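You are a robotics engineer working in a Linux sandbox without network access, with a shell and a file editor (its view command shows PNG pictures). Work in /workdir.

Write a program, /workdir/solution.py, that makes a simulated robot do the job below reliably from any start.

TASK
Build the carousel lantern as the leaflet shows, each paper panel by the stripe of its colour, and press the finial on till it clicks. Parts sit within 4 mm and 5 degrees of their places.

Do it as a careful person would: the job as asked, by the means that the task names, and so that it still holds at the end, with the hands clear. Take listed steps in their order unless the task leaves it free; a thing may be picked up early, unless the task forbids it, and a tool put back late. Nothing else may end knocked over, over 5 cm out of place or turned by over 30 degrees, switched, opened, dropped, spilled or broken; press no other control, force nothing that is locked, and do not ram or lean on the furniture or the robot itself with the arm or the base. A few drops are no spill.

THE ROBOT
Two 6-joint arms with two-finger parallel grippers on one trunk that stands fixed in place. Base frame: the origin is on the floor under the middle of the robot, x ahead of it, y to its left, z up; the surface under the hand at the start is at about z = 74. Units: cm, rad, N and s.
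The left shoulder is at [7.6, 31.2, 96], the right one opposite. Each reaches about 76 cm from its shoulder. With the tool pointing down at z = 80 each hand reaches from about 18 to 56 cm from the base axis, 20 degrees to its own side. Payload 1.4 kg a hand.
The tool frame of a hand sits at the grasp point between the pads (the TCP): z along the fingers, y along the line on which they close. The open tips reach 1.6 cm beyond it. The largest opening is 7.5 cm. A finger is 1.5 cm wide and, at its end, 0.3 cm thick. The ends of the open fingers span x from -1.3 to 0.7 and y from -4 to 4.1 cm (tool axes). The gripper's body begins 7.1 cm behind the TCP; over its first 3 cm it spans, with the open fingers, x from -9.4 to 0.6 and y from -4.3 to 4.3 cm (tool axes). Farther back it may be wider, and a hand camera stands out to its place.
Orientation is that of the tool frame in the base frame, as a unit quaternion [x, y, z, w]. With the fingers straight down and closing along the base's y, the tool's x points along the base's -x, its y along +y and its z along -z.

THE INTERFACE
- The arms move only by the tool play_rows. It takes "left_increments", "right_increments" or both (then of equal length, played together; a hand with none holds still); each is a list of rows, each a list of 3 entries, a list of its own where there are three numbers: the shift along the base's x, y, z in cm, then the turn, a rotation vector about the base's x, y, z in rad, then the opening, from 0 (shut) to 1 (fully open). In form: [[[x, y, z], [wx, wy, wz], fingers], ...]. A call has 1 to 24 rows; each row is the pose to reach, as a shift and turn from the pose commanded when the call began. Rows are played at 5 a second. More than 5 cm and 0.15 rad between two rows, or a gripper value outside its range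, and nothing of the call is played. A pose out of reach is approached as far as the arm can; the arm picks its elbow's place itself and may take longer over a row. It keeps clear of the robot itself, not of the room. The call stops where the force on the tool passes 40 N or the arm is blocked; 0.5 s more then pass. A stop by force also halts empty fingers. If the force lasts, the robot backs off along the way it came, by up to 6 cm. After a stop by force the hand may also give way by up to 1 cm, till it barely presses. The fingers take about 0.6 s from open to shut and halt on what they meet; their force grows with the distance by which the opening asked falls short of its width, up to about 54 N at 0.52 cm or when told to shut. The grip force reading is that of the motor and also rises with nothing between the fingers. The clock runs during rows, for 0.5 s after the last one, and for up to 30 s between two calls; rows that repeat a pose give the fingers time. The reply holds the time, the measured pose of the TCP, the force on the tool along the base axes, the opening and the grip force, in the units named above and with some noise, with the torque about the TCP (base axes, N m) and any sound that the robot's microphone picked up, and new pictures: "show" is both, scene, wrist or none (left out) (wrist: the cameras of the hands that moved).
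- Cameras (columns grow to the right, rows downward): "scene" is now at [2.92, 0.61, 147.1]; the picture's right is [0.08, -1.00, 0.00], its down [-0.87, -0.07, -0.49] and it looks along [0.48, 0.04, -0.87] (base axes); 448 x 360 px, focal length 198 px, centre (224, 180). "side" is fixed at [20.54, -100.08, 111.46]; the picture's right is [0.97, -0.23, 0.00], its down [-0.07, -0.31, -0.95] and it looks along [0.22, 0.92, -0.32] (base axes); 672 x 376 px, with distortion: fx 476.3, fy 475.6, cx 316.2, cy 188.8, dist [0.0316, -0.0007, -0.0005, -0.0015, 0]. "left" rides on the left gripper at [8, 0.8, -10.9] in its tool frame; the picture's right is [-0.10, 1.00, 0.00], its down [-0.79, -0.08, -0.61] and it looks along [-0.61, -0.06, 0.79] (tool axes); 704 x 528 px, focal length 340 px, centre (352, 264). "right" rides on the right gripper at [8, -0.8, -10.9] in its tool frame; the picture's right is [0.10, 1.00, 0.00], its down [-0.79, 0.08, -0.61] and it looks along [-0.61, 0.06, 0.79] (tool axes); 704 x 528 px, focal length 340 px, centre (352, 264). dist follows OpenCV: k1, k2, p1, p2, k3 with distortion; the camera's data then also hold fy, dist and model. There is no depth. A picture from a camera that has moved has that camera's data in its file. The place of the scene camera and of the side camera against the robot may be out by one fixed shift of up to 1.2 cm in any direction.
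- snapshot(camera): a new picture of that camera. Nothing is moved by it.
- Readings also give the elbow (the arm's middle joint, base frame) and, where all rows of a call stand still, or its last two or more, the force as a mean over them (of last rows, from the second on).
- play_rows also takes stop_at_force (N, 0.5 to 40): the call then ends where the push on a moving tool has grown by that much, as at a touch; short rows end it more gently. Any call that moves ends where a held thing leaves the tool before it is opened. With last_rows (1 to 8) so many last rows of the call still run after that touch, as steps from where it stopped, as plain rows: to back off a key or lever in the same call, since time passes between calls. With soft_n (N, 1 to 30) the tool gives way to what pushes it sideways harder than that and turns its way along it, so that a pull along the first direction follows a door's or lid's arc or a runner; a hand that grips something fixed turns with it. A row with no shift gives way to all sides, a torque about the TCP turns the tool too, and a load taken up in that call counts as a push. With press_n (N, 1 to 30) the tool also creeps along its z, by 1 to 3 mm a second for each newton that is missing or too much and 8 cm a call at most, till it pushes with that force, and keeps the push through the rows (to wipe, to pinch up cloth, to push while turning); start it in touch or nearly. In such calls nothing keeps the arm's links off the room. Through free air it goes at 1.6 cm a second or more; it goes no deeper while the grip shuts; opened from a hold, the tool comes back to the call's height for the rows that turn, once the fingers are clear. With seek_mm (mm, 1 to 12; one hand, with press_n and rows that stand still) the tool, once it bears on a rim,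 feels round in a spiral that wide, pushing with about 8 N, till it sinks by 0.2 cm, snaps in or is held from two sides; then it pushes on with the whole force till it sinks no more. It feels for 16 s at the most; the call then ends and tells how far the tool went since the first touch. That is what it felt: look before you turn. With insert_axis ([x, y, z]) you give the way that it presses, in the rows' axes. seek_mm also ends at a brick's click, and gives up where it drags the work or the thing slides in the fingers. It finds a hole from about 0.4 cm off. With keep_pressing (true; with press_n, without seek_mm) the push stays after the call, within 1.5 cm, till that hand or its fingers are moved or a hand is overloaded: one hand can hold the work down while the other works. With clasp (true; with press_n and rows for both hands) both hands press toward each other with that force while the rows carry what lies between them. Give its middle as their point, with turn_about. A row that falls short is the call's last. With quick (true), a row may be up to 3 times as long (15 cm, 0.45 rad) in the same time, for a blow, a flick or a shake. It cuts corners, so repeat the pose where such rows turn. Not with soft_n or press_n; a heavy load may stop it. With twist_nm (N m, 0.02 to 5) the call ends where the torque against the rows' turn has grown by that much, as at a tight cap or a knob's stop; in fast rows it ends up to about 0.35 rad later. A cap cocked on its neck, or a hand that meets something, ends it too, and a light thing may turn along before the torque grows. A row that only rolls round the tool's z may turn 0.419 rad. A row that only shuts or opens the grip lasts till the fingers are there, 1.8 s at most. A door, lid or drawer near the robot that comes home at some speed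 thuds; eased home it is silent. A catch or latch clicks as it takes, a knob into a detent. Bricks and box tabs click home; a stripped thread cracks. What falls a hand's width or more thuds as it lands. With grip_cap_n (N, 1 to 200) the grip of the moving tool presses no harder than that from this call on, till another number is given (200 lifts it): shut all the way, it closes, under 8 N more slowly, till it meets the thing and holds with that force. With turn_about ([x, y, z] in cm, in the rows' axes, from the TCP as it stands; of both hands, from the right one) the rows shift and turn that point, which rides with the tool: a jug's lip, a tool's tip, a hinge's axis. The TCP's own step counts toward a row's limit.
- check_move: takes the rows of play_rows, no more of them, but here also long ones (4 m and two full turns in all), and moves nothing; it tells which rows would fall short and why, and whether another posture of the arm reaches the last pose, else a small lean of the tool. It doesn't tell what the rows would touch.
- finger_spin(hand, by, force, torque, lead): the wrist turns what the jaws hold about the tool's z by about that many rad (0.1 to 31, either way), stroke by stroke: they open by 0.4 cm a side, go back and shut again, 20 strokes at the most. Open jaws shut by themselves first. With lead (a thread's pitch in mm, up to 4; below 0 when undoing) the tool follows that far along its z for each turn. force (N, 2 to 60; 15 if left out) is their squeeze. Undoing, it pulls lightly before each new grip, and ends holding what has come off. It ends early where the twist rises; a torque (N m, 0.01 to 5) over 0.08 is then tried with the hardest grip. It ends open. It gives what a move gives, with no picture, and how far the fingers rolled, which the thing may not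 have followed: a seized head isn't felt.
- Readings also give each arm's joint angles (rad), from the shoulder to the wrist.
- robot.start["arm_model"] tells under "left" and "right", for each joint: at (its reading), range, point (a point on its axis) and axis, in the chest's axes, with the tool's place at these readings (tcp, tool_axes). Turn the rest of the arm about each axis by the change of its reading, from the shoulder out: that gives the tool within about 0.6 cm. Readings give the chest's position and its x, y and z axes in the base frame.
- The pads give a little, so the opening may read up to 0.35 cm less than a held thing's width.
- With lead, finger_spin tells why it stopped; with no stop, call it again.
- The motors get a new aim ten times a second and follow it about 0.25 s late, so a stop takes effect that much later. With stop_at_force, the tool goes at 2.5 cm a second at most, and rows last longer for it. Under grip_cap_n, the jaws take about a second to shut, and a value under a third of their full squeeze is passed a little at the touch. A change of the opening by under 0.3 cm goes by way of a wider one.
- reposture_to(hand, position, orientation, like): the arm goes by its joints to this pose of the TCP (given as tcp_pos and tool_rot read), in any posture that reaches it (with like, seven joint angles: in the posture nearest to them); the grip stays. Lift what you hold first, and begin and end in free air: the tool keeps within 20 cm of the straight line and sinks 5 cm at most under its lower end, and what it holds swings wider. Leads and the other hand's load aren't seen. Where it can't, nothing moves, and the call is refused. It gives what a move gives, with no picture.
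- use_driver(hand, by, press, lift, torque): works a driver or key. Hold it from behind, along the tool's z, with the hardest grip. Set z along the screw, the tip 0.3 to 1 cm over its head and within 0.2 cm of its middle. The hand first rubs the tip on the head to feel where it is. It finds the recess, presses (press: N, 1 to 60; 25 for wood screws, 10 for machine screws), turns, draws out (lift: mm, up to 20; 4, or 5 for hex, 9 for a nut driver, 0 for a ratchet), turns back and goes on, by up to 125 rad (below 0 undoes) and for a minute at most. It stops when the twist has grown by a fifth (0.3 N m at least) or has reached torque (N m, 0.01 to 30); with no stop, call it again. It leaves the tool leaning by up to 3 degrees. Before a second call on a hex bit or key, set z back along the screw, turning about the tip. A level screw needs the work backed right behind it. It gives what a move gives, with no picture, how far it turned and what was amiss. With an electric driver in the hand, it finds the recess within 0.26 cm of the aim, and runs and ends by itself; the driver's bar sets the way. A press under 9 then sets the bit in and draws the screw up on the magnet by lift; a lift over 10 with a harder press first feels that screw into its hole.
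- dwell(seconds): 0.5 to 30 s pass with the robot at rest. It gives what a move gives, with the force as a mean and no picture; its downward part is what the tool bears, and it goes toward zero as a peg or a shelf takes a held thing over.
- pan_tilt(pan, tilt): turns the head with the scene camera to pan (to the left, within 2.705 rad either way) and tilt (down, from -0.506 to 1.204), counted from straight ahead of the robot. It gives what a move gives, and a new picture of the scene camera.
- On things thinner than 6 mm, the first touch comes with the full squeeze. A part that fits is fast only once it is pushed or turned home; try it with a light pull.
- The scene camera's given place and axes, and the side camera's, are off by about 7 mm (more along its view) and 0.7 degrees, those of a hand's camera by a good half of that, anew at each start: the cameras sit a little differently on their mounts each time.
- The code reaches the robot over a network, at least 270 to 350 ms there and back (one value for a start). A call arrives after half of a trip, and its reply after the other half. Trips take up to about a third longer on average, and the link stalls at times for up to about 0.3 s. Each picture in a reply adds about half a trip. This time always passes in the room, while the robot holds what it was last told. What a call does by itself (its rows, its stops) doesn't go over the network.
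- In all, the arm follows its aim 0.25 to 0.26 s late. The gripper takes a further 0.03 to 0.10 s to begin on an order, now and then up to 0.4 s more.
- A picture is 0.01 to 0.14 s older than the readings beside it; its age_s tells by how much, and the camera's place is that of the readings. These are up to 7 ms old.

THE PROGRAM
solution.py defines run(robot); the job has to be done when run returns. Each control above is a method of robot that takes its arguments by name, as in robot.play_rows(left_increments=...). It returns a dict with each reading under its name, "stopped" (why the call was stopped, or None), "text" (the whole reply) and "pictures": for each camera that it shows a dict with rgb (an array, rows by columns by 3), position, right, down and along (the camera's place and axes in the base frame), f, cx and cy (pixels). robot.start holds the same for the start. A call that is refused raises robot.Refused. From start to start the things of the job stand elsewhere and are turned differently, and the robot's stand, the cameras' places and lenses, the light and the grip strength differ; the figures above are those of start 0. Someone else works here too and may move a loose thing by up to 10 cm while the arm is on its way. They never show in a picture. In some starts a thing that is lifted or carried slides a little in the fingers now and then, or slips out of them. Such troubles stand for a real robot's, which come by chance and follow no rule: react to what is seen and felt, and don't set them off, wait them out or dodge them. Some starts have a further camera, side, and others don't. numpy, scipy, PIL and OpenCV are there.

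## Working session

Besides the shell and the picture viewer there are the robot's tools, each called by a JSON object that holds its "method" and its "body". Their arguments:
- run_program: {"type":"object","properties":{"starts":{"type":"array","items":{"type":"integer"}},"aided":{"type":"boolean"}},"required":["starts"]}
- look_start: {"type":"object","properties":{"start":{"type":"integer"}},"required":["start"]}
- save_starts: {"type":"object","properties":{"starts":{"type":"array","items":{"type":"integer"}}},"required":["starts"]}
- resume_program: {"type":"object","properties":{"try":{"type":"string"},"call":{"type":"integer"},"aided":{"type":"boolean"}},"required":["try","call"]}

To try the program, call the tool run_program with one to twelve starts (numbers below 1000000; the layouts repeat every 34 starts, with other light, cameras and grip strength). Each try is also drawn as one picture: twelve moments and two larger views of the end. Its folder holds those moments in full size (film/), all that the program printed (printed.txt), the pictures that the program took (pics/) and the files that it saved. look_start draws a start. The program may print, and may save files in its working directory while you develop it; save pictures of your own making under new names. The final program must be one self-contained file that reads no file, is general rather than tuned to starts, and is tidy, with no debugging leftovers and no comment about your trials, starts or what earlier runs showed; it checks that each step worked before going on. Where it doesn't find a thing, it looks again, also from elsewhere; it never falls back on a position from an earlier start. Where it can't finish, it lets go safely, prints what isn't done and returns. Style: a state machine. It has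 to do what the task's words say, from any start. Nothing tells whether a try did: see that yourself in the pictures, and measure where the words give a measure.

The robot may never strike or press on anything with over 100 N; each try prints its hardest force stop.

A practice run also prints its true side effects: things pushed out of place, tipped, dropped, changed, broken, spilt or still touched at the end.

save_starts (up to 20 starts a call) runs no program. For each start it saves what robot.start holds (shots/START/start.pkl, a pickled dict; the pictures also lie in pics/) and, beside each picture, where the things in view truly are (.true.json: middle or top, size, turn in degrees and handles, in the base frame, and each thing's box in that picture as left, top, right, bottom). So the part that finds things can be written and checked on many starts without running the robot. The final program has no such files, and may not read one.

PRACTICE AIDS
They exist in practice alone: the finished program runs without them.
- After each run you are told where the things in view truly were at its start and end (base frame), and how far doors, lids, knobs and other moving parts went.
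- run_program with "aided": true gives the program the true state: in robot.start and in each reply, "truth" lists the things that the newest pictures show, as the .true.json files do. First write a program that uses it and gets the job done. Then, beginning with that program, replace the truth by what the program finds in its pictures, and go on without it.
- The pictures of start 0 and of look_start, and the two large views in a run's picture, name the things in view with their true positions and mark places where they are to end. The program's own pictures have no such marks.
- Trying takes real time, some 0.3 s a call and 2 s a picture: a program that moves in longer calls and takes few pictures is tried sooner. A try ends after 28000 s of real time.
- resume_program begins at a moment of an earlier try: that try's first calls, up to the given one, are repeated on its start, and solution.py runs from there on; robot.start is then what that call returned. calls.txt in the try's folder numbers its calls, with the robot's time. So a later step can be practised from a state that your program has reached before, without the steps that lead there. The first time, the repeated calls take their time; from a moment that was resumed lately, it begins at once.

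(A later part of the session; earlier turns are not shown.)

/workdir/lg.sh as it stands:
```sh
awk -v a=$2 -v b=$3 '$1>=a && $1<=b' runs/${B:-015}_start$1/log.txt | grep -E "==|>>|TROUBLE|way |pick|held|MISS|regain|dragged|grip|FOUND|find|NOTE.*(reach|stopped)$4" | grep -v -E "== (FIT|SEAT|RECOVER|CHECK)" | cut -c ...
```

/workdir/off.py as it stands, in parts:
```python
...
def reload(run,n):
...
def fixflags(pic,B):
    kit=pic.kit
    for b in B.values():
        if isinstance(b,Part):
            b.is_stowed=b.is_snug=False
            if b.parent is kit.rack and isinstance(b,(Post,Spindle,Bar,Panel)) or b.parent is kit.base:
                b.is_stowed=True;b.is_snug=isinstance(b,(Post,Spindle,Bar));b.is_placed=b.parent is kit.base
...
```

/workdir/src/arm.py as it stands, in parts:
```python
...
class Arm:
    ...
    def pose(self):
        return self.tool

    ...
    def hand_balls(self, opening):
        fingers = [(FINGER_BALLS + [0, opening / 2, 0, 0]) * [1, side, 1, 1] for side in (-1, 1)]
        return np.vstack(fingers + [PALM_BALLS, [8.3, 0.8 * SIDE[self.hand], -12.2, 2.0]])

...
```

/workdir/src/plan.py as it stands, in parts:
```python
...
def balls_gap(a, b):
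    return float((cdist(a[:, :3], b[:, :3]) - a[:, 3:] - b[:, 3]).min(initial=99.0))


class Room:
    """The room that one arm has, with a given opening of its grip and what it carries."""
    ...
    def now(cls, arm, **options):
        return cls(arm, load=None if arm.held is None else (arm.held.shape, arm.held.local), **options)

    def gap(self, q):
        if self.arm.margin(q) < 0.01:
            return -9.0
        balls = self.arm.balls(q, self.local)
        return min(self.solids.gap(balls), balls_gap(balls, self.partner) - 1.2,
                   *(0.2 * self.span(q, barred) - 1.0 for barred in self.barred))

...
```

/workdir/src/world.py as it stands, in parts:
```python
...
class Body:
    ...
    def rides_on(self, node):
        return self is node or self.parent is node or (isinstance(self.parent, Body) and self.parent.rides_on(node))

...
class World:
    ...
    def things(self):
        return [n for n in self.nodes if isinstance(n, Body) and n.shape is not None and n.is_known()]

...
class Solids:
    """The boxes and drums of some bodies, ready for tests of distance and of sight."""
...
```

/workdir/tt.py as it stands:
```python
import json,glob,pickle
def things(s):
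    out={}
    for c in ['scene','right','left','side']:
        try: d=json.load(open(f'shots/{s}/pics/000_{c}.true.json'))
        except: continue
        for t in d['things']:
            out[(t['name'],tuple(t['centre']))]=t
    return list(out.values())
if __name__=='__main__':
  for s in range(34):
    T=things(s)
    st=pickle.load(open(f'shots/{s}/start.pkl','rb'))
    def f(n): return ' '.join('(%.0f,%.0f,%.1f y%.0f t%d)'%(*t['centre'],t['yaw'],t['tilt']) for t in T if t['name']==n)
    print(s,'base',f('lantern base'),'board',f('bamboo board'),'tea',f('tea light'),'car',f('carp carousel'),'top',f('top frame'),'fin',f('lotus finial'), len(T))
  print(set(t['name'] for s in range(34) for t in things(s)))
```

```bash
cd /workdir; cat t77.py t78.py; echo ------; cat t79.py; echo; cat t76.py; echo -----; cat dry.py
```

```text
exec(open('/workdir/off.py').read())
data=pickle.load(open('/tmp/trail.pkl','rb'))
def feats(hand,q):
    T,p,ax=chain(hand,q);R=T[:3,:3]
    # torque (N m) about each joint of 1 kg at wrist point p4 plus moments along tool axes (per 10 cm)
    g=np.array([0,0,-0.0981])
    base=np.array([ax[j]@np.cross(p[4]-p[j],g) for j in range(6)])
    mom=np.array([[ax[j]@np.cross(10*R[:,k],g) for k in range(3)] for j in range(6)])
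    return base,mom
X={j:[] for j in range(6)}
for ri,((run,hand),rows) in enumerate(data.items()):
    for call,read,aim,lean,big,trail,held in rows:
        base,mom=feats(hand,read);tau=np.zeros(6);tau[1:5]=gravity_torques(hand,read)
        which=(lean<0).astype(int),np.arange(6)
        for j in range(6):
            if big[j]>0.05 and read[2]>0.9:
                X[j].append((ri,aim[j]-read[j],lean[j],base[j],mom[j,0],mom[j,1]*SIDE[hand],mom[j,2],tau[j],trail[which][j]))
def rob(A,b):
    w=np.ones(len(b))
    for it in range(8):
        x=np.linalg.lstsq(A*w[:,None],b*w,rcond=None)[0];r=b-A@x;w=1/np.sqrt(1+(r/0.004)**2)
    return x,r
for j in range(6):
    D=np.array(X[j]);b=D[:,1];lean=D[:,2];n=int(D[:,0].max())+1
    own=np.eye(n)[D[:,0].astype(int)];own=np.hstack([own*lean[:,None],own])
    print('joint',j+1,len(b),'now mad %.2f'%(1e3*np.median(abs(b-D[:,8]))),'tau range',np.percentile(D[:,7],[5,50,95]))
    for name,cols in (('own',[]),('tau',[D[:,7]]),('tau,|tau|',[D[:,7],abs(D[:,7])*lean]),('mass',[D[:,3],D[:,4],D[:,5],D[:,6]]),('mass,|tau|',[D[:,3],D[:,4],D[:,5],D[:,6],abs(D[:,7])*lean])):
        x,r=rob(np.column_stack([own]+cols),b)
        print('   ',name,'mad %.2f'%(1e3*np.median(abs(r))),'p90 %.2f'%(1e3*np.percentile(abs(r),90)),'F %.1f+-%.1f'%(1e3*x[:n].mean(),1e3*x[:n].std()),'D %.1f+-%.1f'%(1e3*x[n:2*n].mean(),1e3*x[n:2*n].std()),1e3*x[2*n:])
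exec(open('/workdir/off.py').read())
from scipy.optimize import least_squares
data=pickle.load(open('/tmp/trail.pkl','rb'))
K=np.array([80,80,80,10,10,10.])
R=[]
for ri,((run,hand),rows) in enumerate(data.items()):
    for call,read,aim,lean,big,trail,held in rows:
        if read[2]<0.8: continue
        T,p,ax=chain(hand,read);Rm=T[:3,:3];g=np.array([0,0,-0.0981])
        tq=lambda pt,upto:np.array([ax[j]@np.cross(pt-p[j],g) if j<=upto else 0 for j in range(6)])
        mom=[np.array([ax[j]@np.cross(10*Rm[:,k]*(SIDE[hand] if k==1 else 1),g) for j in range(6)]) for k in range(3)]
        basis=np.array([tq((p[1]+p[2])/2,1),tq((p[2]+p[3])/2,2),tq((p[3]+p[4])/2,3),tq(p[4],5),*mom])
        Ji=np.linalg.inv(jacobian(hand,aim))
        R.append((ri,aim-read,lean,big>0.05,basis,Ji,read,hand))
ri=np.array([r[0] for r in R]);Y=np.array([r[1] for r in R]);L=np.array([r[2] for r in R]);M=np.array([r[3] for r in R]);Bs=np.array([r[4] for r in R]);JI=np.array([r[5] for r in R]);Q=np.array([r[6] for r in R])
n=ri.max()+1
def model(x):
    m=x[:7];F0=x[7:13];mu=x[13];gc=x[14:20];D=x[20:26]
    tau=np.einsum('k,nkj->nj',m,Bs)
    return L*(F0*1e-3+mu*np.abs(tau)/K)+gc*tau/K+D*1e-3,tau
x0=np.concatenate([[1.5,1,.45,1.2,0,0,.6],[4,4,3,8,9,9],[.14],np.zeros(12)])
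own=np.zeros_like(Y)
for it in range(4):
    f=lambda x:np.concatenate([((Y-own-model(x)[0])[M])/0.003,(x[:7]-x0[:7])/0.5,[(x[13]-.14)/.001],x[14:20]/.3])
    s=least_squares(f,x0 if it==0 else s.x,loss='soft_l1');x=s.x
    r=Y-model(x)[0]
    print(it,'m',x[:7],'F0',x[7:13],'mu',x[13],'gc',x[14:20],'D',x[20:26])
    print('  mad',[round(1e3*np.median(abs((r-own)[M[:,j],j])),2) for j in range(6)],'p90',[round(1e3*np.percentile(abs((r-own)[M[:,j],j]),90),2) for j in range(6)])
    sc=[];dl=[]
    for k in range(n):
        i=np.where(ri==k)[0]
        fr=L*(x[7:13]*1e-3+x[13]*np.abs(model(x)[1])/K)
        A=np.concatenate([JI[i],fr[i][:,:,None]*np.eye(6)],2)[M[i]];b=r[i][M[i]];w=np.ones(len(b))
        for _ in range(4):
            y=np.linalg.lstsq(A*w[:,None],b*w,rcond=None)[0];w=1/np.sqrt(1+((b-A@y)/.003)**2)
        own[i]=np.concatenate([JI[i],fr[i][:,:,None]*np.eye(6)],2)@y;sc.append(y[6:]);dl.append(y[:6])
    print('  scale sd',np.std(sc,0),'offset mean',np.mean(dl,0)*[10,10,10,1e3,1e3,1e3],'sd',np.std(dl,0)*[10,10,10,1e3,1e3,1e3])
res=(Y-own-model(x)[0])
print(np.corrcoef(res[M.all(1)].T).round(2))
pickle.dump((res,Q,L,M,ri),open('/tmp/res.pkl','wb'))
------
exec(open('/workdir/off.py').read())
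rows=[r for r in pickle.load(open('/tmp/nud.pkl','rb')) if r[0].startswith('017') and r[3][2]>0.8]
G=np.array([0.62, 0.75, 0.7, 0.47, 0.5, 0.47])
for j in range(6):
    D=[]
    for run,t,s,q,w,m,p in rows:
        if abs(w[j])>2 and abs(w[j])<20:
            tau=np.zeros(6);tau[1:5]=gravity_torques('left',q)
            way=np.sign(w[j]);D.append((p[j]+abs(w[j])/G[j],way*m[j],abs(tau[j]),way*tau[j],way,abs(w[j]),p[j]))
    D=np.array(D);D=D[D[:,1]>1]
    def rob(A,b):
        w=np.ones(len(b))
        for it in range(8):
            x=np.linalg.lstsq(A*w[:,None],b*w,rcond=None)[0];r=b-A@x;w=1/np.sqrt(1+(r/3)**2)
        return x,np.median(abs(r)),np.percentile(abs(r),90)
    thr=D[:,0]-D[:,1]/G[j];one=np.ones(len(D))
    print(j+1,len(D),'now mad %.2f'%np.median(abs(D[:,1]-D[:,5])/G[j]),'tau',np.percentile(D[:,2],[5,50,95]))
    for nm,c in (('const',[one]),('way',[one,D[:,4]]),('tau',[one,D[:,4],D[:,2]]),('tau,wt',[one,D[:,4],D[:,2],D[:,3]])):
        print('   ',nm,*rob(np.column_stack(c),thr))
# unpulsed joints: coupling
W=np.array([r[4] for r in rows]);Mv=np.array([r[5] for r in rows])
for j in range(6):
    i=np.abs(W[:,j])<0.05;A=np.column_stack([np.sign(W[i]),np.ones(i.sum())]);x=np.linalg.lstsq(A,Mv[i,j],rcond=None)[0]
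    print('idle',j+1,i.sum(),x,'rms',Mv[i,j].std(),(Mv[i,j]-A@x).std())

import sys,pickle,zlib,numpy as np
np.set_printoptions(precision=1,suppress=True,linewidth=200)
run=sys.argv[1];k=int(sys.argv[2])
def st(n): return pickle.loads(zlib.decompress(open('runs/%s/p%03d.pkl'%(run.replace('_','_start'),n),'rb').read()))['state']['arms'][k]
for pr in sys.argv[3:]:
    a,b=[st(int(n)) for n in pr.split('-')]
    print(pr,'q',np.round(a['read'],2).tolist(),'d read',1e3*(b['read']-a['read']),'aim-read0',1e3*(b['aim']-a['read']),'lean',b['lean'],'trail',(1e3*b['trail']).round(0).tolist())
-----
# dry run of the whole job with an ideal fake robot (no pictures: all is where the truth says)
import pickle,sys,os,json,time,numpy as np
sys.path.insert(0,'/workdir');os.chdir('/workdir');import tt
s=int(sys.argv[1]);st=pickle.load(open(f'shots/{s}/start.pkl','rb'));TH=tt.things(s)
os.makedirs('/tmp/dry',exist_ok=True);os.chdir('/tmp/dry')
for m in "geom kin shapes world vision arm plan parts choice skills job debug truth".split(): exec(compile(open(f'/workdir/src/{m}.py').read(),f'/workdir/src/{m}.py','exec'))
_LOG=open(f'log{s}.txt','w');FRICTION*=0;DROOP*=0;PULSE*=0;PULSE_GAIN[:]=1
W=[1];J=[None]
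class R:
    start=st;Refused=ValueError
    def __init__(r): r.T={h:pose(st[h+'_tcp_pos'],Rotation.from_quat(st[h+'_tool_rot']).as_matrix()) for h in HANDS};r.o=dict(left=7.5,right=7.5);r.t=0;r.n=0;r.pics=0
    def rep(r):
        job=J[0];_T[0]=r.t
        d=dict(st,text='heard: snap' if job.part is job.kit.finial and job.holder() and job.kit.finial.over(job.kit.finial.places()[0])[1]<.2 and job.kit.finial.over(job.kit.finial.places()[0])[0]<1 else '',stopped=None,t=r.t)
        for h,T in r.T.items():
            q=inverse(h,T);S=SIDE[h]
            d.update({h+'_contact_force':[0,0,0],h+'_tcp_pos':T[:3,3],h+'_tool_rot':Rotation.from_matrix(T[:3,:3]).as_quat(),h+'_joint angles':[-S*q[0],q[1],0,q[2],q[3],S*q[4]+np.pi/2,S*q[5]],h+'_opening':r.o[h]})
        return d
    def play_rows(r,**k):
        for h in r.T:
            rows=k.get(h+'_increments')
            if rows:
                C=r.T[h];P=C;assert len(rows)<=24
                for a,b,c in rows:
                    T=pose(C[:3,3]+a,rot(b)@C[:3,:3]);assert distance(P,T)<=5 and angle(P,T)<=.15,(distance(P,T),angle(P,T));P=T
                r.T[h]=T;r.o[h]=c*7.5 if c>0 else (r.o[h] if getattr(r,h,1)==0 else W[0]-.05);setattr(r,h,c);r.t+=.2*len(rows)+.85;r.n+=1
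        return r.rep()
    def check_move(r,**k): return dict(text="")
    def pan_tilt(r,**k): return r.rep()
    def reposture_to(r,**k): return r.rep()
    def snapshot(r,camera):
        p=dict(st['pictures'][camera])
        if camera!='scene':
            C=r.T[camera]@camera_mount(camera);p.update(position=C[:3,3],right=C[:3,0],down=C[:3,1],along=C[:3,2])
        r.t+=.5;r.pics+=1;return dict(pictures={camera:p},text='')
_g=Hands.grip
def grip(s,arm,part,hold): W[0]=part.width;return _g(s,arm,part,hold)
Hands.grip=grip
Picture.locate=lambda *a,**k:True
Kit.spot=lambda s,p,t:t.is_known()
Kit.discover=lambda *a:False
Kit.sort_panels=lambda *a:None
Thing.is_sure=lambda s:s.is_known()
_K=Kit;rob=R();job=Job.__new__(Job);J[0]=job
def mk(rig):
    global Kit;Kit=_K;return kit_from_truth(rig,TH)
Kit=mk;job.__init__(rob);t0=time.time();job.run()
L=open(f'log{s}.txt').read()
print(s,'sim %.0f calls %d pics %d cpu %.0f'%(rob.t,rob.n,rob.pics,time.time()-t0),'passes',L.count('== PASS'),'drags',L.count('dragged'),'nowatch',L.count('NO WATCH'),[l[13:110] for l in L.split('\n') if 'TROUBLE' in l][:8],flush=True)
```

```bash
cd /workdir; export OMP_NUM_THREADS=1 OPENBLAS_NUM_THREADS=1; ls /tmp/*.pkl; python t77.py 2>&1 | grep -E "joint|tau,\|tau"; python t79.py | head -32
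```

```text
/tmp/fr0.pkl
/tmp/fr1.pkl
/tmp/l0.pkl
/tmp/l5.pkl
/tmp/nud.pkl
/tmp/res.pkl
/tmp/trail.pkl
joint 1 2698 now mad 2.20 tau range [0. 0. 0.]
    tau,|tau| mad 2.16 p90 6.38 F 4.1+-1.1 D -0.1+-1.3 [0. 0.]
joint 2 2651 now mad 4.30 tau range [ 1.449  8.873 12.895]
    tau,|tau| mad 2.46 p90 7.11 F 4.5+-0.8 D 0.7+-1.8 [-0.369  1.784]
joint 3 2748 now mad 3.80 tau range [4.559 5.631 6.42 ]
    tau,|tau| mad 3.59 p90 11.29 F 3.1+-1.0 D 0.6+-2.6 [-0.747  1.979]
joint 4 2901 now mad 3.61 tau range [-0.166  0.657  1.318]
    tau,|tau| mad 3.38 p90 10.10 F 7.8+-1.3 D -0.6+-2.5 [0.048 6.688]
joint 5 2383 now mad 2.43 tau range [-0.463 -0.032  0.384]
    tau,|tau| mad 1.90 p90 5.03 F 9.6+-1.2 D -0.2+-1.2 [-6.117 13.044]
joint 6 2723 now mad 2.46 tau range [0. 0. 0.]
    tau,|tau| mad 2.28 p90 6.45 F 9.7+-1.2 D -0.1+-1.7 [0. 0.]
1 48 now mad 3.47 tau [0. 0. 0.]
    const [12.282] 3.4337812608302176 6.808745560184045
    way [12.246  0.117] 3.470389010845045 6.910828793105954
    tau [12.246  0.117  0.   ] 3.470389010845045 6.910828793105954
    tau,wt [12.246  0.117  0.     0.   ] 3.470389010845045 6.910828793105954
2 539 now mad 4.53 tau [ 4.334 10.936 14.283]
    const [40.853] 6.846782537722682 18.926550795610645
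    way [39.769 -3.242] 6.506398626016335 18.191081036051035
    tau [ 9.754 -3.194  2.731] 3.291366528701488 8.611861852768941
    tau,wt [ 9.784 -2.245  2.735 -0.095] 3.3926504278117875 8.68617593240199
3 47 now mad 7.14 tau [5.109 6.17  6.642]
    const [23.453] 6.681295156699022 17.07299055758669
    way [23.621  0.   ] 6.849396020900386 16.904889693385325
    tau [70.111 -2.566 -7.673] 6.318930275324824 15.838377855472647
    tau,wt [ 62.494 -27.136  -6.242   4.258] 7.115563291097644 15.404121175066575
4 476 now mad 4.89 tau [0.101 0.892 1.418]
    const [17.939] 5.340207572271968 14.384042553191486
    way [17.88  -0.549] 5.316925454195526 14.376505858776516
    tau [13.138 -0.909  5.43 ] 5.224972383105705 13.234005304944638
    tau,wt [13.073  0.16   5.655 -1.321] 5.2748710215770895 13.295062987756253
5 578 now mad 3.60 tau [0.038 0.238 0.522]
    const [20.97] 4.499999999999998 11.041992813795325
    way [20.752 -1.256] 4.2057081821723425 11.133209238344355
    tau [15.882 -1.58  22.473] 3.819275404010197 8.638517416040223
    tau,wt [ 15.596  -1.663  19.474 -10.   ] 3.1829720470814387 7.939604302819451
6 563 now mad 2.77 tau [0. 0. 0.]
    const [13.025] 3.01906216689453 7.779096874604806
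    way [13.023  0.018] 2.999011311916343 7.795575955184326
    tau [13.023  0.018  0.   ] 2.999011311916343 7.795575955184326
    tau,wt [13.023  0.018  0.     0.   ] 2.999011311916343 7.795575955184326
idle 1 1074 [ 0.    -0.01  -0.161 -0.032 -0.329  0.028 -0.083] rms 1.2858876175756506 1.2577961829679827
idle 2 438 [ 0.078  0.    -0.114 -0.481 -0.152  0.141  0.024] rms 1.876369901211294 1.8267871446397264
```

```bash
cd /workdir; ls runs/017_start40 | grep -v '^p[0-9]' ; grep -H "dragged base" runs/01[4567]*/log.txt | cut -c1-140; grep -H "slide base" runs/01[567]*/log.txt | cut -c1-120 | awk -F: '{print $1}' | uniq -c; cat runs/017_start40/printed.txt
```

```text
calls.txt
film
film.png
log.txt
pics
printed.txt
solution.py
runs/014_start10/log.txt: 448 dragged base mm[18.9 -0.1 0.0] deg[0.0 -0.0 0.1] [ 9.8  0.4 -1.6]
runs/014_start10/log.txt: 452 dragged base mm[8.9 3.2 0.0] deg[0.0 -0.0 2.2] [10.9  1.6 -2. ]
runs/014_start10/log.txt: 456 dragged base mm[0.5 0.5 0.0] deg[0.0 -0.0 2.2] [ 9.8  1.2 -2.9]
runs/015_start15/log.txt: 336 dragged base mm[27.6 -2.3 -0.0] deg[0.0 0.0 -0.2] [11.4  1.5 -3.4]
runs/015_start15/log.txt: 340 dragged base mm[1.3 0.7 0.0] deg[0.0 0.0 1.7] [ 9.3  1.7 -2.4]
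runs/015_start22/log.txt: 531 dragged base mm[27.7 -3.2 0.0] deg[0.0 0.0 -0.6] [ 9.5  1.8 -3.3]
runs/015_start22/log.txt: 536 dragged base mm[1.5 5.9 0.0] deg[0.0 0.0 0.4] [10.4  2.6 -2.9]
runs/015_start22/log.txt: 539 dragged base mm[-3.3 -2.4 0.0] deg[0.0 0.0 0.2] [ 8.3  3.3 -3.5]
runs/015_start24/log.txt: 694 dragged base mm[26.1 8.0 0.0] deg[0.0 -0.0 -0.5] [11.1 -0.2 -2.1]
runs/015_start24/log.txt: 699 dragged base mm[-1.3 -1.4 0.0] deg[0.0 -0.0 -1.5] [ 9.6  0.1 -3.9]
runs/016_start25/log.txt: 329 dragged base mm[20.2 4.1 0.0] deg[0.0 -0.0 -0.2] [8.1 0.6 1.7]
runs/016_start25/log.txt: 333 dragged base mm[12.1 5.2 -0.0] deg[-0.0 0.0 0.6] [10.9  2.  -0.1]
runs/016_start25/log.txt: 337 dragged base mm[-0.4 2.7 -0.0] deg[-0.0 0.0 0.2] [10.5  1.5  0.5]
runs/016_start26/log.txt: 423 dragged base mm[30.4 -0.0 0.0] deg[0.0 0.0 -0.3] [11.3 -5.5 -2.4]
runs/016_start28/log.txt: 390 dragged base mm[-19.2 0.1 0.0] deg[0.0 -0.0 0.2] [8.3 0.7 0.6]
runs/016_start28/log.txt: 394 dragged base mm[-10.1 -2.0 0.0] deg[0.0 -0.0 0.9] [11.  -0.6 -2.2]
runs/016_start28/log.txt: 398 dragged base mm[-0.0 -1.0 0.0] deg[0.0 -0.0 0.7] [ 8.4  1.4 -3.2]
runs/016_start29/log.txt: 817 dragged base mm[19.2 2.3 0.0] deg[-0.0 0.0 0.1] [ 8.8  1.5 -2.1]
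runs/016_start29/log.txt: 820 dragged base mm[10.2 -1.3 0.0] deg[-0.0 0.0 -0.1] [10.3  1.1 -2.3]
runs/016_start29/log.txt: 824 dragged base mm[-0.7 -3.8 0.0] deg[-0.0 0.0 -0.2] [ 8.7 -0.2 -2.2]
runs/016_start30/log.txt: 323 dragged base mm[28.6 -0.1 -0.0] deg[0.0 -0.0 -1.1] [10.7  2.2 -4. ]
runs/016_start31/log.txt: 386 dragged base mm[-30.7 -8.3 0.0] deg[0.0 0.0 0.1] [11.8  1.5 -0.6]
runs/016_start31/log.txt:1074 dragged base mm[-31.6 1.0 0.0] deg[-0.0 -0.0 -4.1] [10.9  1.7  0.8]
runs/016_start8/log.txt: 426 dragged base mm[34.7 0.1 0.0] deg[-0.0 0.0 4.5] [10.   1.3 -2. ]
runs/017_start41/log.txt: 625 dragged base mm[27.7 -10.6 0.0] deg[0.0 0.0 2.7] [ 9.3 -4.2 -0.9]
runs/017_start44/log.txt: 369 dragged base mm[29.3 -2.5 0.0] deg[0.0 0.0 0.2] [ 9.7  1.2 -3.1]
runs/017_start48/log.txt: 666 dragged base mm[-27.1 1.8 0.0] deg[-0.0 -0.0 0.0] [10.8 -4.  -3. ]
runs/017_start49/log.txt: 310 dragged base mm[29.2 -1.9 0.0] deg[0.0 0.0 0.1] [10.2  2.8 -3.4]
runs/017_start52/log.txt: 309 dragged base mm[18.8 3.6 0.0] deg[0.0 0.0 0.0] [10.1  0.8 -1.8]
runs/017_start52/log.txt: 313 dragged base mm[10.7 3.5 0.0] deg[-0.0 0.0 0.9] [ 8.8  0.4 -1.2]
runs/017_start52/log.txt: 317 dragged base mm[-3.1 -1.0 0.0] deg[-0.0 0.0 1.0] [10.   1.3 -3.2]
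runs/017_start56/log.txt: 460 dragged base mm[31.2 -0.5 0.0] deg[-0.0 0.0 1.2] [10.8  1.7 -1.8]
runs/017_start58/log.txt: 765 dragged base mm[30.7 7.9 0.0] deg[-0.0 0.0 -0.5] [10.7  0.  -2.3]
runs/017_start59/log.txt: 348 dragged base mm[18.9 -2.1 0.0] deg[0.0 0.0 -0.2] [ 8.8 -5.2 -0.4]
runs/017_start59/log.txt: 352 dragged base mm[11.3 -1.9 0.0] deg[0.0 0.0 -0.8] [10.4 -4.4 -2.8]
runs/017_start59/log.txt: 356 dragged base mm[-0.9 0.6 0.0] deg[0.0 0.0 -1.0] [10.9 -2.9 -1.9]
      7 runs/015_start15/log.txt
      6 runs/015_start22/log.txt
      6 runs/015_start24/log.txt
      1 runs/016_start25/log.txt
      6 runs/016_start26/log.txt
      1 runs/016_start28/log.txt
      1 runs/016_start29/log.txt
     18 runs/016_start30/log.txt
     18 runs/016_start31/log.txt
     23 runs/016_start8/log.txt
     11 runs/017_start41/log.txt
      8 runs/017_start44/log.txt
      6 runs/017_start48/log.txt
     14 runs/017_start49/log.txt
      1 runs/017_start52/log.txt
      8 runs/017_start56/log.txt
     10 runs/017_start58/log.txt
      1 runs/017_start59/log.txt
Not done: red panel, blue panel, yellow panel (no hand can bring the blue panel to its place).
```

```bash
cd /workdir; cat t10.py; cat t75.py; cat off.py
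```

```text
import tt
exec(open('off.py').read())
if sys.argv[1]=='v': del sys.argv[1]
else: log=lambda *a:None
for s in map(int,sys.argv[1:]):
    t0=time.time();rig=Rig(Stub(pickle.load(open(f'shots/{s}/start.pkl','rb'))));kit=kit_from_truth(rig,tt.things(s));w=rig.world;out=[];b0=kit.base.pose()[:2,3].round();r0=kit.rack.pose()[:2,3].round()
    def slide(c,h,e):
        t1=time.time();G=best_slide(c,h,e)
        if G is not None:
            hd=best_handle(c,G);out.append('<%s %s by %s %s%.0f %.0fs>'%(c.name,(G[:2,3]-c.pose()[:2,3]).round(1),hd[2].name,hd[1].hand[0],hd[0],time.time()-t1));c.local=G
        else: out.append('<%.0f %.0fs>'%(h(),time.time()-t1))
        return G is not None
    while kit.next_parts():
        t1=time.time()
        for again in (0,1):
            for p in sorted(kit.next_parts(),key=lambda p:p.pose()[0,3]):
                pl=p.next_places();P=Placing(p,pl);b=P.best_pick()
                if b[0]<math.inf: break
            if b[0]<math.inf or again or not slide(kit.rack,lambda:Placing(p,pl).best_pick()[0],8.0): break
        out.append(p.name[:2]+':'+('%s%.0f%s'%(b[1].hand[0],b[0],'' if P.direct(b[1],p.squared(b[2]))[0]<9 else 'H') if b[0]<math.inf else 'NO')+('(%.0fs)'%(time.time()-t1) if time.time()-t1>3 else ''));p.parent=None;p.local=pl[0];w.attach(p,kit.base);kit.fix(p)
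        if p is kit.spindle: slide(kit.base,lambda:hardest_placing(kit),5.0)
    print(s,b0,r0,' '.join(out),'%.0fs'%(time.time()-t0),flush=True)
exec(open('/workdir/off.py').read())
pic,B=reload('017_59',256);fixflags(pic,B)
arm=B['left'];part=B['yellow panel']
print(arm.read,arm.joints,arm.margin(arm.joints))
for h in np.arange(0,4.1,.5):
    q=arm.joints_for(shifted(arm.tool,h*UP));print(h,q,arm.margin(q))
pic,B=reload('017_59',253);fixflags(pic,B)
arm=B['left'];part=B['yellow panel']
print(part.pose())
for c,a,hold,g in picks(part)[:40]:
    T=part.pose()@hold
    print(round(c,2),a.hand,a.joints_for(T),a.margin(a.joints_for(shifted(T,3.6*UP))))
# offline helpers: load the modules, rebuild a logged state, overlay drawing
import pickle,json,glob,sys,time,os,zlib
os.chdir('/workdir')
MODS="geom kin shapes world vision arm plan parts".split()+[m for m in "choice skills job truth".split() if os.path.exists(f"/workdir/src/{m}.py")]
for _m in MODS: exec(compile(open(f'/workdir/src/{_m}.py').read(),f'/workdir/src/{_m}.py','exec'))
exec(open('/workdir/src/debug.py').read().replace("open('log.txt','a')","sys.stdout"))
exec(open('/workdir/viz.py').read())
np.set_printoptions(precision=3,suppress=True,linewidth=170)
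class Stub:
    def __init__(s,start): s.start=start
    def snapshot(s,camera): return {'pictures':{camera:s.pic},'text':''}
START0=pickle.load(open('/workdir/shots/0/start.pkl','rb'))
def rundir(run): return run if '/' in run else glob.glob('/workdir/runs/*%s_start%s'%tuple(run.split('_')))[0]
def picfile(run,n,cam):
    ns=[int(l.split()[2]) for l in open(run+'/log.txt') if ' PIC ' in l and l.split()[3]==cam]
    fs=sorted(glob.glob(f'{run}/pics/*_{cam}.png'),key=lambda f:int(f.split('/')[-1].split('_')[0]))[1+(cam=='scene'):]
    return fs[ns.index(n)]
def reload(run,n):
    run=rundir(run);d=pickle.loads(zlib.decompress(open(f'{run}/p{n:03d}.pkl','rb').read()));st=d['state']
    rig=Rig(Stub(START0));w=rig.world;kit=Kit(rig)
    B={b.name:b for b in w.nodes if isinstance(b,Body)};B.update({a.hand:a for a in rig.arms})
    for name,par,loc,slot in st['bodies']:
        assert B[name].slots.start==slot;B[name].parent=B.get(par);B[name].local=loc
    for a,s in zip(rig.arms,st['arms']):
        for k,v in s.items(): setattr(a,k,v)
        a.held=B.get(s['held']);a.refresh()
    rig.robot.pic=dict(d['data'],rgb=d['rgb'] if d.get('rgb') is not None else cv2.imread(picfile(run,n,d['cam']))[:,:,::-1])
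    pic=rig.look_from_above() if d['cam']=='scene' else rig.look(B[d['cam']])
    w.covariance=np.zeros((STATE_SIZE,STATE_SIZE));k=len(st['P']);w.covariance[:k,:k]=st['P'];pic.truth=d['truth'];pic.kit=kit;return pic,B
def fixflags(pic,B):
    kit=pic.kit
    for b in B.values():
        if isinstance(b,Part):
            b.is_stowed=b.is_snug=False
            if b.parent is kit.rack and isinstance(b,(Post,Spindle,Bar,Panel)) or b.parent is kit.base:
                b.is_stowed=True;b.is_snug=isinstance(b,(Post,Spindle,Bar));b.is_placed=b.parent is kit.base
def shot(run,n,names,sc=.85,crop=None,loc=False):
    pic,B=reload(run,n);fixflags(pic,B)
    bs=[B[k] for k in names]
    if loc: [pic.locate(b) for b in bs]
    return overlay(pic,bs,sc,crop,f'{run} {n}')
```

```bash
cd /workdir; export OMP_NUM_THREADS=1 OPENBLAS_NUM_THREADS=1; cat > t81.py <<'E'
exec(open('/workdir/off.py').read())
log=lambda *a:None
import re
for run in sorted(glob.glob('runs/017_start*')):
    last=None;state='';out=[]
    L=open(run+'/log.txt').read().split('\n')
    moved=False
    for l in L:
        w=l.split()
        if len(w)<2: continue
        if w[1]=='PIC': last=int(w[2]);moved=False;lastcam=w[3]
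        if w[1]=='==': state=' '.join(w[2:-2])
        if w[1]=='path':
            g=float(w[-1])
            if g<0.3 and not moved:
                pic,B=reload(run,last);fixflags(pic,B);arm=B[w[2]];room=Room.now(arm)
                balls=arm.balls(arm.joints,room.local);nh=len(arm.hand_balls(1))
                res=[]
                for b in arm.world.things():
                    if b.rides_on(arm): continue
                    S=Solids([(b.shape,b.pose())]);a=S.gap(balls[:nh]);c=S.gap(balls[nh:len(room.local)]);d=S.gap(balls[len(room.local):])
                    res+=[(a,b.name,'hand'),(c,b.name,'load'),(d,b.name,'links')]
                res.append((balls_gap(balls,room.partner)-1.2,'partner',''))
                res.sort();print(run[-2:],w[0],state,w[2],g,[(round(a,2),b,c) for a,b,c in res[:2]],flush=True)
            moved=True
E
python t81.py 2>&1 | cut -c1-170
```

```text
34 928 BRING post 3 right 0.22 [(0.28, "rack's bar", 'load'), (2.28, 'rack', 'load')]
34 1059 BRING green panel right 0.24 [(0.33, 'rack', 'load'), (3.56, 'table', 'load')]
34 1311 PASS_ON yellow panel right 0.03 [(0.07, 'rack', 'load'), (3.24, 'table', 'load')]
35 170 BRING tea light 2 right 0.06 [(0.06, 'post 2', 'hand'), (1.19, 'post 3', 'hand')]
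35 509 BRING post 2 right 0.22 [(0.26, "rack's bar", 'load'), (1.35, 'trunk', 'links')]
35 739 BRING green panel right 0.22 [(0.3, 'rack', 'load'), (1.47, 'trunk', 'links')]
40 440 PASS_ON post 1 right 0.18 [(0.18, "rack's bar", 'load'), (2.18, 'rack', 'load')]
40 949 GIVE_UP red panel left -9.0 [(-0.24, 'post 1', 'load'), (-0.09, 'post 2', 'load')]
41 1024 BRING green panel right 0.08 [(0.08, 'rack', 'load'), (2.43, 'trunk', 'links')]
41 1148 BRING green panel right -0.01 [(-0.01, 'post 2', 'load'), (0.56, 'post 1', 'load')]
41 1483 BRING yellow panel right -0.14 [(-0.12, 'rack', 'load'), (0.69, 'table', 'load')]
41 1616 BRING yellow panel right -0.0 [(0.01, 'post 3', 'load'), (0.56, 'post 1', 'load')]
44 572 BRING post 2 right -0.08 [(-0.04, "rack's bar", 'load'), (1.94, 'post 3', 'hand')]
44 634 BRING post 3 right 0.12 [(0.06, "rack's bar", 'load'), (1.43, 'red panel', 'hand')]
44 764 BRING green panel right 0.04 [(-0.11, 'rack', 'load'), (3.04, 'table', 'load')]
44 1070 BRING yellow panel right 0.28 [(0.24, 'rack', 'load'), (1.51, 'partner', '')]
49 730 PASS_ON green panel right 0.11 [(0.02, 'rack', 'load'), (2.74, 'trunk', 'links')]
52 722 BRING green panel right 0.26 [(0.27, 'rack', 'load'), (2.72, 'trunk', 'links')]
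53 604 BRING post 3 right -0.03 [(-0.11, "rack's bar", 'load'), (1.84, 'red panel', 'hand')]
53 878 PASS_ON blue panel right 0.02 [(0.04, 'rack', 'load'), (2.42, 'rack', 'hand')]
56 493 BRING carousel right 0.03 [(0.04, 'tray', 'load'), (2.93, 'trunk', 'links')]
56 691 BRING post 2 right -0.19 [(-0.14, "rack's bar", 'load'), (1.65, 'post 3', 'hand')]
56 858 PASS_ON post 3 right 0.24 [(-0.88, 'partner', ''), (3.15, 'trunk', 'links')]
56 938 TAKE post 4 left -2.07 [(-0.05, 'trunk', 'hand'), (1.27, 'post 3', 'hand')]
56 1021 BRING green panel right 0.1 [(0.1, 'rack', 'load'), (2.41, 'trunk', 'links')]
56 1282 PASS_ON yellow panel right 0.02 [(0.09, 'rack', 'load'), (3.0, 'table', 'load')]
58 984 BRING post 2 right 0.25 [(0.24, "rack's bar", 'load'), (1.65, 'trunk', 'links')]
58 1053 BRING post 3 right 0.22 [(0.15, "rack's bar", 'load'), (1.53, 'red panel', 'hand')]
58 1128 BRING post 4 left 0.29 [(0.42, "rack's bar", 'load'), (2.42, 'rack', 'load')]
58 1203 BRING green panel right 0.08 [(0.11, 'rack', 'load'), (1.65, 'trunk', 'links')]
58 1309 BRING red panel right -0.42 [(-0.42, 'rack', 'load'), (0.98, 'table', 'load')]
58 1407 PASS_ON blue panel right -0.09 [(-0.01, 'rack', 'load'), (1.69, 'trunk', 'links')]
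58 1453 PASS_ON blue panel left -0.11 [(-0.25, 'partner', ''), (4.39, 'trunk', 'links')]
59 562 BRING post 2 right 0.04 [(2.06, 'tray', 'hand'), (2.47, 'post 1', 'hand')]
59 624 BRING post 3 right -0.04 [(-0.08, "rack's bar", 'load'), (1.3, 'red panel', 'hand')]
59 751 BRING green panel right -0.05 [(-0.05, 'rack', 'load'), (3.02, 'table', 'load')]
59 996 PASS_ON yellow panel left -0.15 [(0.02, 'rack', 'load'), (0.9, 'table', 'load')]
```

```bash
cd /workdir; export OMP_NUM_THREADS=1 OPENBLAS_NUM_THREADS=1; cat > t82.py <<'E'
import glob,collections
for name in ('base','rack'):
  for run in sorted(glob.glob('runs/01[67]_start*')):
    n=0;runs=[]
    for l in open(run+'/log.txt'):
        w=l.split()
        if len(w)>3 and w[2]==name and w[3]!='bar':
            if w[1]=='MISS': n+=1;t=w[0]
            elif w[1] in('see','FOUND'):
                if n>1: runs.append((t,n))
                n=0
    if n>1: runs.append((t,n))
    if runs: print(name,run,runs)
E
python t82.py; (python t10.py $(seq 0 2 33) > /tmp/t10_before_a.txt 2>&1 &) ; sleep 3; (python t10.py $(seq 1 2 33) > /tmp/t10_before_b.txt 2>&1 &); sleep 5; grep -A12 "== TIDY" runs/017_start58/log.txt | cut -c1-160; grep -E "dragged" runs/017_start58/log.txt
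```

```text
base runs/016_start27 [('1341', 2)]
base runs/016_start29 [('1997', 3)]
base runs/017_start40 [('1173', 20)]
base runs/017_start56 [('1750', 2), ('1787', 3)]
rack runs/016_start29 [('1453', 3)]
rack runs/017_start40 [('1016', 5)]
rack runs/017_start56 [('754', 3)]
rack runs/017_start58 [('1924', 5)]
rack runs/017_start59 [('1022', 2)]
2256 == TIDY finial cpu 462.26
2256 find rack [46.3 16.7 74.7]
2256   path left 2 gap 3.50 from 3.36
2263   PIC 555 left call 1320
2263     see base 0.99 chi 2 len 913 sh 0.43 far 0.9 mm[-0.1 0.6 -1.2] deg[0.1 0.1 -0.0]
2263     see rack 0.94 chi 31393 len 2642 sh 0.79 far 3.8 mm[-1.4 -38.7 -0.8] deg[-0.0 -0.0 1.3]
2263 == INSPECT None cpu 463.54
2263   path left 4 gap 4.37 from 3.53
2272   PIC 556 left call 1323
2272     see base 0.95 chi 1 len 1228 sh 0.98 far 0.7 mm[0.5 -0.2 1.0] deg[-0.1 -0.1 -0.0]
2272     see rack 0.92 chi 3 len 339 sh 0.13 far 1.0 mm[0.5 -0.1 -0.0] deg[0.0 -0.0 -0.0]
2272     see tray 0.89 chi 9 len 983 sh 0.72 far 1.3 mm[1.0 0.1 -0.2] deg[0.0 -0.0 0.1]
2272     see red panel 1.00 chi 2 len 440 sh 0.37 far 0.5 mm[0.0 -0.1 0.1] deg[-0.1 0.1 -0.0]
 516 dragged rack mm[18.9 -4.9 -0.0] deg[0.0 0.0 1.1] [ 8.9 -4.2 -2.7]
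 520 dragged rack mm[7.8 0.8 0.0] deg[0.0 0.0 -1.4] [ 8.4 -5.4 -1.2]
 524 dragged rack mm[16.8 10.0 0.0] deg[0.0 0.0 -10.3] [ 8.5 -3.6 -3. ]
 765 dragged base mm[30.7 7.9 0.0] deg[-0.0 0.0 -0.5] [10.7  0.  -2.3]
```

```bash
cd /workdir; grep -E "rack|==|dragged" runs/017_start58/log.txt | awk '$1>=480' | grep -E "MISS|FOUND|dragged|== (TAKE|SET|MAKE|FIND)|chi [0-9]{3,}" | cut -c1-150 | head -60
```

```text
 481 == MAKE_WAY tea light 2 cpu 161.38
 516 dragged rack mm[18.9 -4.9 -0.0] deg[0.0 0.0 1.1] [ 8.9 -4.2 -2.7]
 520 dragged rack mm[7.8 0.8 0.0] deg[0.0 0.0 -1.4] [ 8.4 -5.4 -1.2]
 524 dragged rack mm[16.8 10.0 0.0] deg[0.0 0.0 -10.3] [ 8.5 -3.6 -3. ]
 530 == FIND tea light 2 cpu 171.76
 541 == TAKE tea light 2 cpu 174.39
 668 == TAKE spindle cpu 214.46
 765 dragged base mm[30.7 7.9 0.0] deg[-0.0 0.0 -0.5] [10.7  0.  -2.3]
 771 == FIND carousel cpu 226.12
 778 == TAKE carousel cpu 227.31
 835 == TAKE post 1 cpu 236.77
 952 == TAKE post 2 cpu 246.96
1022 == TAKE post 3 cpu 252.91
1108 == TAKE post 4 cpu 262.63
1170 == TAKE green panel cpu 267.29
1278 == TAKE red panel cpu 282.72
1372 == TAKE blue panel cpu 295.47
1384     MISS rack 0.20 chi 1 len 1079 sh 0.30 far 1.4 
1388     MISS rack 0.13 chi 1 len 1166 sh 0.28 far 0.8 
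1392     MISS rack 0.06 chi 1 len 998 sh 0.22 far 1.0 
1908 == TAKE yellow panel cpu 395.59
1919     MISS rack 0.18 chi 1 len 676 sh 0.16 far 1.9 
1924     MISS rack 0.13 chi 0 len 686 sh 0.14 far 0.1 
2133 == FIND top frame cpu 444.16
2139 == TAKE top frame cpu 445.44
2196 == TAKE finial cpu 451.63
2263     see rack 0.94 chi 31393 len 2642 sh 0.79 far 3.8 mm[-1.4 -38.7 -0.8] deg[-0.0 -0.0 1.3]
```

```bash
cd /workdir; diff -rq src old/src9; cat /tmp/t10_before_a.txt /tmp/t10_before_b.txt | cut -c1-260; pgrep -af t10.py; B=017 ./lg.sh 58 1278 1400
```

```text
0 [ 43. -11.] [42. 20.] te:l1(5s) te:l7 sp:l0 <1 1s> ca:r0 po:l19H po:r2 po:r2 po:l2 gr:r2 re:r2 bl:l2 ye:l19H to:r0 fi:r0 14s
2 [42. -3.] [42. 30.] te:l1(4s) te:l1(5s) sp:l0 <1 0s> ca:r0 po:l15H po:l2 po:l2 po:l2 gr:l1 re:l10 bl:l2 ye:l1 to:r0 fi:r0 16s
4 [46. -0.] [46. 30.] te:l2(5s) te:l1(3s) sp:l0 <2 1s> ca:r0 po:l17H po:l3 po:l2 po:l2 gr:l1 re:l10H bl:l2 ye:l4 to:r1 fi:r1 14s
6 [42. -4.] [46. 24.] te:l3(4s) <inf 9s> te:NO(9s) sp:l0 <2 1s> ca:r0 po:l14H po:l2 po:l2 po:l2 gr:l1 re:l9H bl:l11H <rack [-2.  0.] by rack's bar l3 0s> ye:l4 to:r0 fi:r0 20s
8 [ 52. -10.] [52. 20.] te:r1(6s) te:l4 sp:l1 <base [-10.   0.] by spindle r3 6s> ca:r0 po:l16H po:l2 po:r8 po:l2 gr:r12H re:l3 bl:l16H <rack [-8. 10.] by rack's bar l3 16s> ye:l9H(17s) to:r0 <inf 7s> fi:NO(8s) 44s
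10 [ 48. -10.] [46. 20.] te:r1(6s) te:l1 sp:l1 <base [-4.  0.] by spindle r3 5s> ca:r0 po:l21H po:r3 po:r4 po:l2 gr:r7 re:l2 bl:l4 <rack [-4.   7.5] by rack's bar l3 23s> ye:l10H(24s) to:r0 fi:r1 40s
12 [40. -2.] [46. 30.] te:l1(6s) te:l2 sp:l0 <2 0s> ca:r0 po:l15H po:l2 po:l2 po:l2 gr:l0 re:l2 bl:l2 ye:l4 to:r0 fi:r0 15s
14 [50. -2.] [47. 30.] te:r1(6s) <rack [-4.   7.5] by spindle l3 10s> te:l4(11s) sp:l0 <base [-4.  0.] by spindle r3 2s> ca:r0 po:l6 po:l2 po:l4 po:l2 gr:l1 re:l4 bl:l7 ye:l1 to:r1 fi:r1 23s
16 [34.  3.] [42. 34.] te:l1 te:r1(3s) sp:l0 <2 0s> ca:r0 po:l2 po:l2 po:l2 po:l2 gr:l0 re:l1 bl:l1 ye:l0 to:r0 fi:r0 10s
18 [49. -8.] [46. 24.] te:r1(6s) te:r1(3s) sp:l1 <5 1s> ca:r0 po:l15H po:r3 po:l3 po:l2 gr:r9 re:l5 bl:l3 <rack [-4.  5.] by rack's bar l3 24s> ye:l9H(25s) to:r1 fi:r3 38s
20 [ 44. -14.] [42. 20.] te:r1(5s) te:l2 sp:l1 <2 0s> ca:r0 po:l17H po:r2 po:r2 po:l2 gr:r4 re:r2 bl:l5 ye:l19H to:r0 fi:r0 12s
22 [49. -5.] [46. 24.] te:l1(4s) te:l9 sp:l0 <base [-6.  0.] by spindle r3 3s> ca:r0 po:l17H po:l2 po:l3 po:l2 gr:r10 re:l1 bl:l2 <rack [-4.  5.] by rack's bar l3 21s> ye:l9H(21s) to:r1 fi:r0 33s
24 [ 53. -17.] [52. 14.] te:l2 <rack [-4.  0.] by spindle l3 5s> te:l5(5s) sp:r1 <base [-4.  0.] by spindle r3 1s> ca:r0 po:l17H po:r2 po:r2 po:l2 gr:r3 re:r3 bl:l9 <rack [-6.  0.] by rack's bar l3 10s> ye:r10(10s) to:r0 fi:r0 22s
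26 [48. -4.] [52. 30.] te:r1(5s) <rack [-6.   2.5] by spindle l3 8s> te:l5(9s) sp:l0 <base [-4.  0.] by spindle r3 2s> ca:r0 po:l15H po:l2 po:l2 po:l2 gr:l10 re:l1 bl:l1 ye:l6 to:r0 fi:r0 19s
28 [ 45. -12.] [46. 20.] te:r1(4s) te:r3 sp:l1 <base [-4.  0.] by spindle r3 3s> ca:r0 po:r9 po:l2 po:r6 po:l2 gr:r3 re:l14H bl:l13H <rack [-4.   2.5] by rack's bar l3 3s> ye:l4 to:r0 fi:r0 15s
30 [55. -3.] [52. 30.] te:r1(4s) te:l1 sp:l1 <base [-8.  0.] by spindle r3 3s> ca:r0 po:l14H po:r5 po:l5 po:l2 gr:l10H re:l1 bl:l3 <rack [-4.  5.] by rack's bar l3 2s> ye:l4 to:r1 fi:r1 15s
32 [ 42. -10.] [42. 20.] te:l2 te:r2 sp:l0 <2 0s> ca:r0 po:l18H po:r2 po:r2 po:l2 gr:r4 re:r2 bl:l2 ye:l20H to:r0 fi:r0 11s
1 [45. -6.] [46. 24.] te:r1(9s) te:r2(3s) sp:l0 <0 1s> ca:r0 po:l14H po:r3 po:l2 po:l2 gr:r9 re:l4 bl:l3 <rack [-2.  5.] by rack's bar l3 5s> ye:l4(5s) to:r0 fi:r0 24s
3 [32. -2.] [42. 30.] te:l2(4s) te:l1(3s) sp:l0 <2 1s> ca:r0 po:l5 po:l2 po:l2 po:l2 gr:l1 re:l0 bl:l0 ye:l1 to:r0 fi:r0 13s
5 [49. -3.] [46. 30.] te:l1 te:l2(5s) sp:l0 <base [-4.  0.] by spindle l3 3s> ca:r0 po:l17H po:l2 po:l2 po:l2 gr:l10H re:l1 bl:l1 ye:l7 to:r1 fi:l1 16s
7 [ 46. -18.] [46. 14.] te:r1(4s) te:l2 sp:r1 <base [-2.   2.5] by spindle r3 3s> ca:r0 po:r7 po:r2 po:r2 po:l2 gr:r6 re:l2 bl:l3 ye:r18H to:r1 fi:r0 12s
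9 [36. -8.] [42. 24.] te:l2 te:l4 sp:l0 <2 1s> ca:r0 po:l14H po:l2 po:l2 po:l2 gr:l8 re:l0 bl:l10H ye:l2 to:r0 fi:r0 10s
11 [ 43. -10.] [42. 20.] te:r3 te:l4 sp:l0 <2 1s> ca:r0 po:l18H po:r2 po:r2 po:l2 gr:r2 re:r2 bl:l2 ye:r17H to:r0 fi:r0 9s
13 [45. -3.] [52. 30.] te:r2(4s) te:l2 sp:l0 <1 0s> ca:r0 po:l17H po:l3 po:l5 po:l2 gr:l9H re:l1 bl:l3 <rack [-4.   2.5] by rack's bar l3 2s> ye:l5 to:r1 fi:r1 10s
15 [50. -6.] [46. 24.] te:r1(6s) te:r1(5s) sp:l0 <base [-6.  0.] by spindle r3 4s> ca:r0 po:l16H po:l2 po:l3 po:l2 gr:r9 re:l1 bl:l2 <rack [-4.   7.5] by rack's bar l3 24s> ye:l7(24s) to:r0 fi:r2 43s
17 [ 40. -12.] [46. 20.] te:r1(5s) te:r1 sp:l0 <2 0s> ca:r0 po:r4 po:l2 po:l16H po:l2 gr:r2 re:l4 bl:r10H <rack [-4.  0.] by rack's bar l3 1s> ye:l4 to:r0 fi:r0 13s
19 [ 41. -14.] [46. 19.] te:r1(5s) te:l5 sp:l0 <2 1s> ca:r0 po:r10 po:l2 po:r3 po:l2 gr:r2 re:l1 bl:r22H ye:l2 to:r0 fi:r0 11s
21 [33. -2.] [36. 30.] te:l2(3s) <rack [2. 5.] by spindle l3 9s> te:l4(10s) sp:l0 <2 0s> ca:r0 po:l2 po:l2 po:l2 po:l2 gr:l0 re:l0 bl:l1 ye:l8H to:r0 fi:r1 18s
23 [42. -0.] [42. 30.] te:l2(4s) te:l2 sp:l0 <1 0s> ca:r0 po:l13H po:l2 po:l2 po:l2 gr:l2 re:l0 bl:l0 ye:l3 to:r0 fi:r7 13s
25 [44. -8.] [42. 24.] te:l3 te:r1(4s) sp:l0 <2 0s> ca:r0 po:l15H po:l2 po:r5 po:l2 gr:r10 re:l2 bl:l2 ye:l11H to:r0 fi:r0 11s
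27 [ 33. -10.] [42. 20.] te:l3 te:l2 sp:l1 <2 0s> ca:r0 po:r11 po:l2 po:r2 po:l2 gr:r2 re:l2 bl:l3 ye:l2 to:r0 fi:r1 7s
29 [ 47. -16.] [46. 14.] te:r1(5s) <rack [-2.  0.] by spindle l3 3s> te:l3(4s) sp:r0 <base [-2.  0.] by spindle r3 1s> ca:r0 po:r5 po:r2 po:r2 po:l2 gr:r4 re:r2 bl:l2 ye:l20H to:r0 fi:r1 15s
31 [49. -7.] [46. 24.] te:l1(4s) te:r1(4s) sp:l1 <base [-6.  0.] by spindle r3 4s> ca:r0 po:l16H po:l2 po:l3 po:l2 gr:l2 re:l10H bl:l11H <rack [-2.   2.5] by rack's bar l3 1s> ye:l3 to:r0 fi:r1 18s
33 [44. -6.] [46. 24.] te:l1(6s) te:l4 sp:l0 <1 0s> ca:r0 po:l17H po:l2 po:l4 po:l2 gr:r9H re:l1 bl:l2 <rack [-4.  5.] by rack's bar l3 22s> ye:l9H(23s) to:r0 fi:r0 34s
1278 >> CHECK green panel True mm[2.0 -0.1 0.2] deg[-0.0 -0.5 -0.1]
1278 == CHOOSE green panel cpu 282.55
1278 pick red panel 3.53 right
1278 == TAKE red panel cpu 282.72
1306 grip red panel 0.30 59.50
1309 held mm[1.2 0.5 -0.6] deg[0.1 -1.8 0.7]
1309 == BRING red panel cpu 284.30
1309 way 1.77 1.77 1 slack 0.00
1349 >> FIT plain red panel mm[0.4 0.8 -10.0] deg[-0.3 2.2 -0.3] [ 0.1 12. ]
1353 >> SEAT red panel mm[0.5 -0.6 88.2] deg[0.0 0.1 -0.1] 0.09 8.82 [ 5.7 -0.3  0. ]
1357 >> SEAT red panel mm[-0.0 -0.7 52.5] deg[-0.1 0.1 -0.1] 0.07 5.26 [-0.5 -1.4  2.1]
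1361 >> SEAT red panel mm[-0.9 -0.7 15.3] deg[-0.2 0.1 0.3] 0.14 1.55 [-2.  -1.2  0.8]
1365 >> SEAT red panel mm[-0.2 0.9 -0.4] deg[0.1 0.2 -0.0] 0.09 -0.02 [-0.4 -0.7  5.2]
1365 == RELEASE red panel cpu 294.42
1372 >> CHECK red panel True mm[0.1 0.7 -0.0] deg[-0.0 0.1 0.0]
1372 == CHOOSE red panel cpu 294.82
1372 pick blue panel 10.01 right
1372 == TAKE blue panel cpu 295.47
1384     MISS rack 0.20 chi 1 len 1079 sh 0.30 far 1.4 
1388     MISS rack 0.13 chi 1 len 1166 sh 0.28 far 0.8 
1392     MISS rack 0.06 chi 1 len 998 sh 0.22 far 1.0 
1392     MISS blue panel 0.37 chi 5 len 464 sh 0.59 far 3.6 
```

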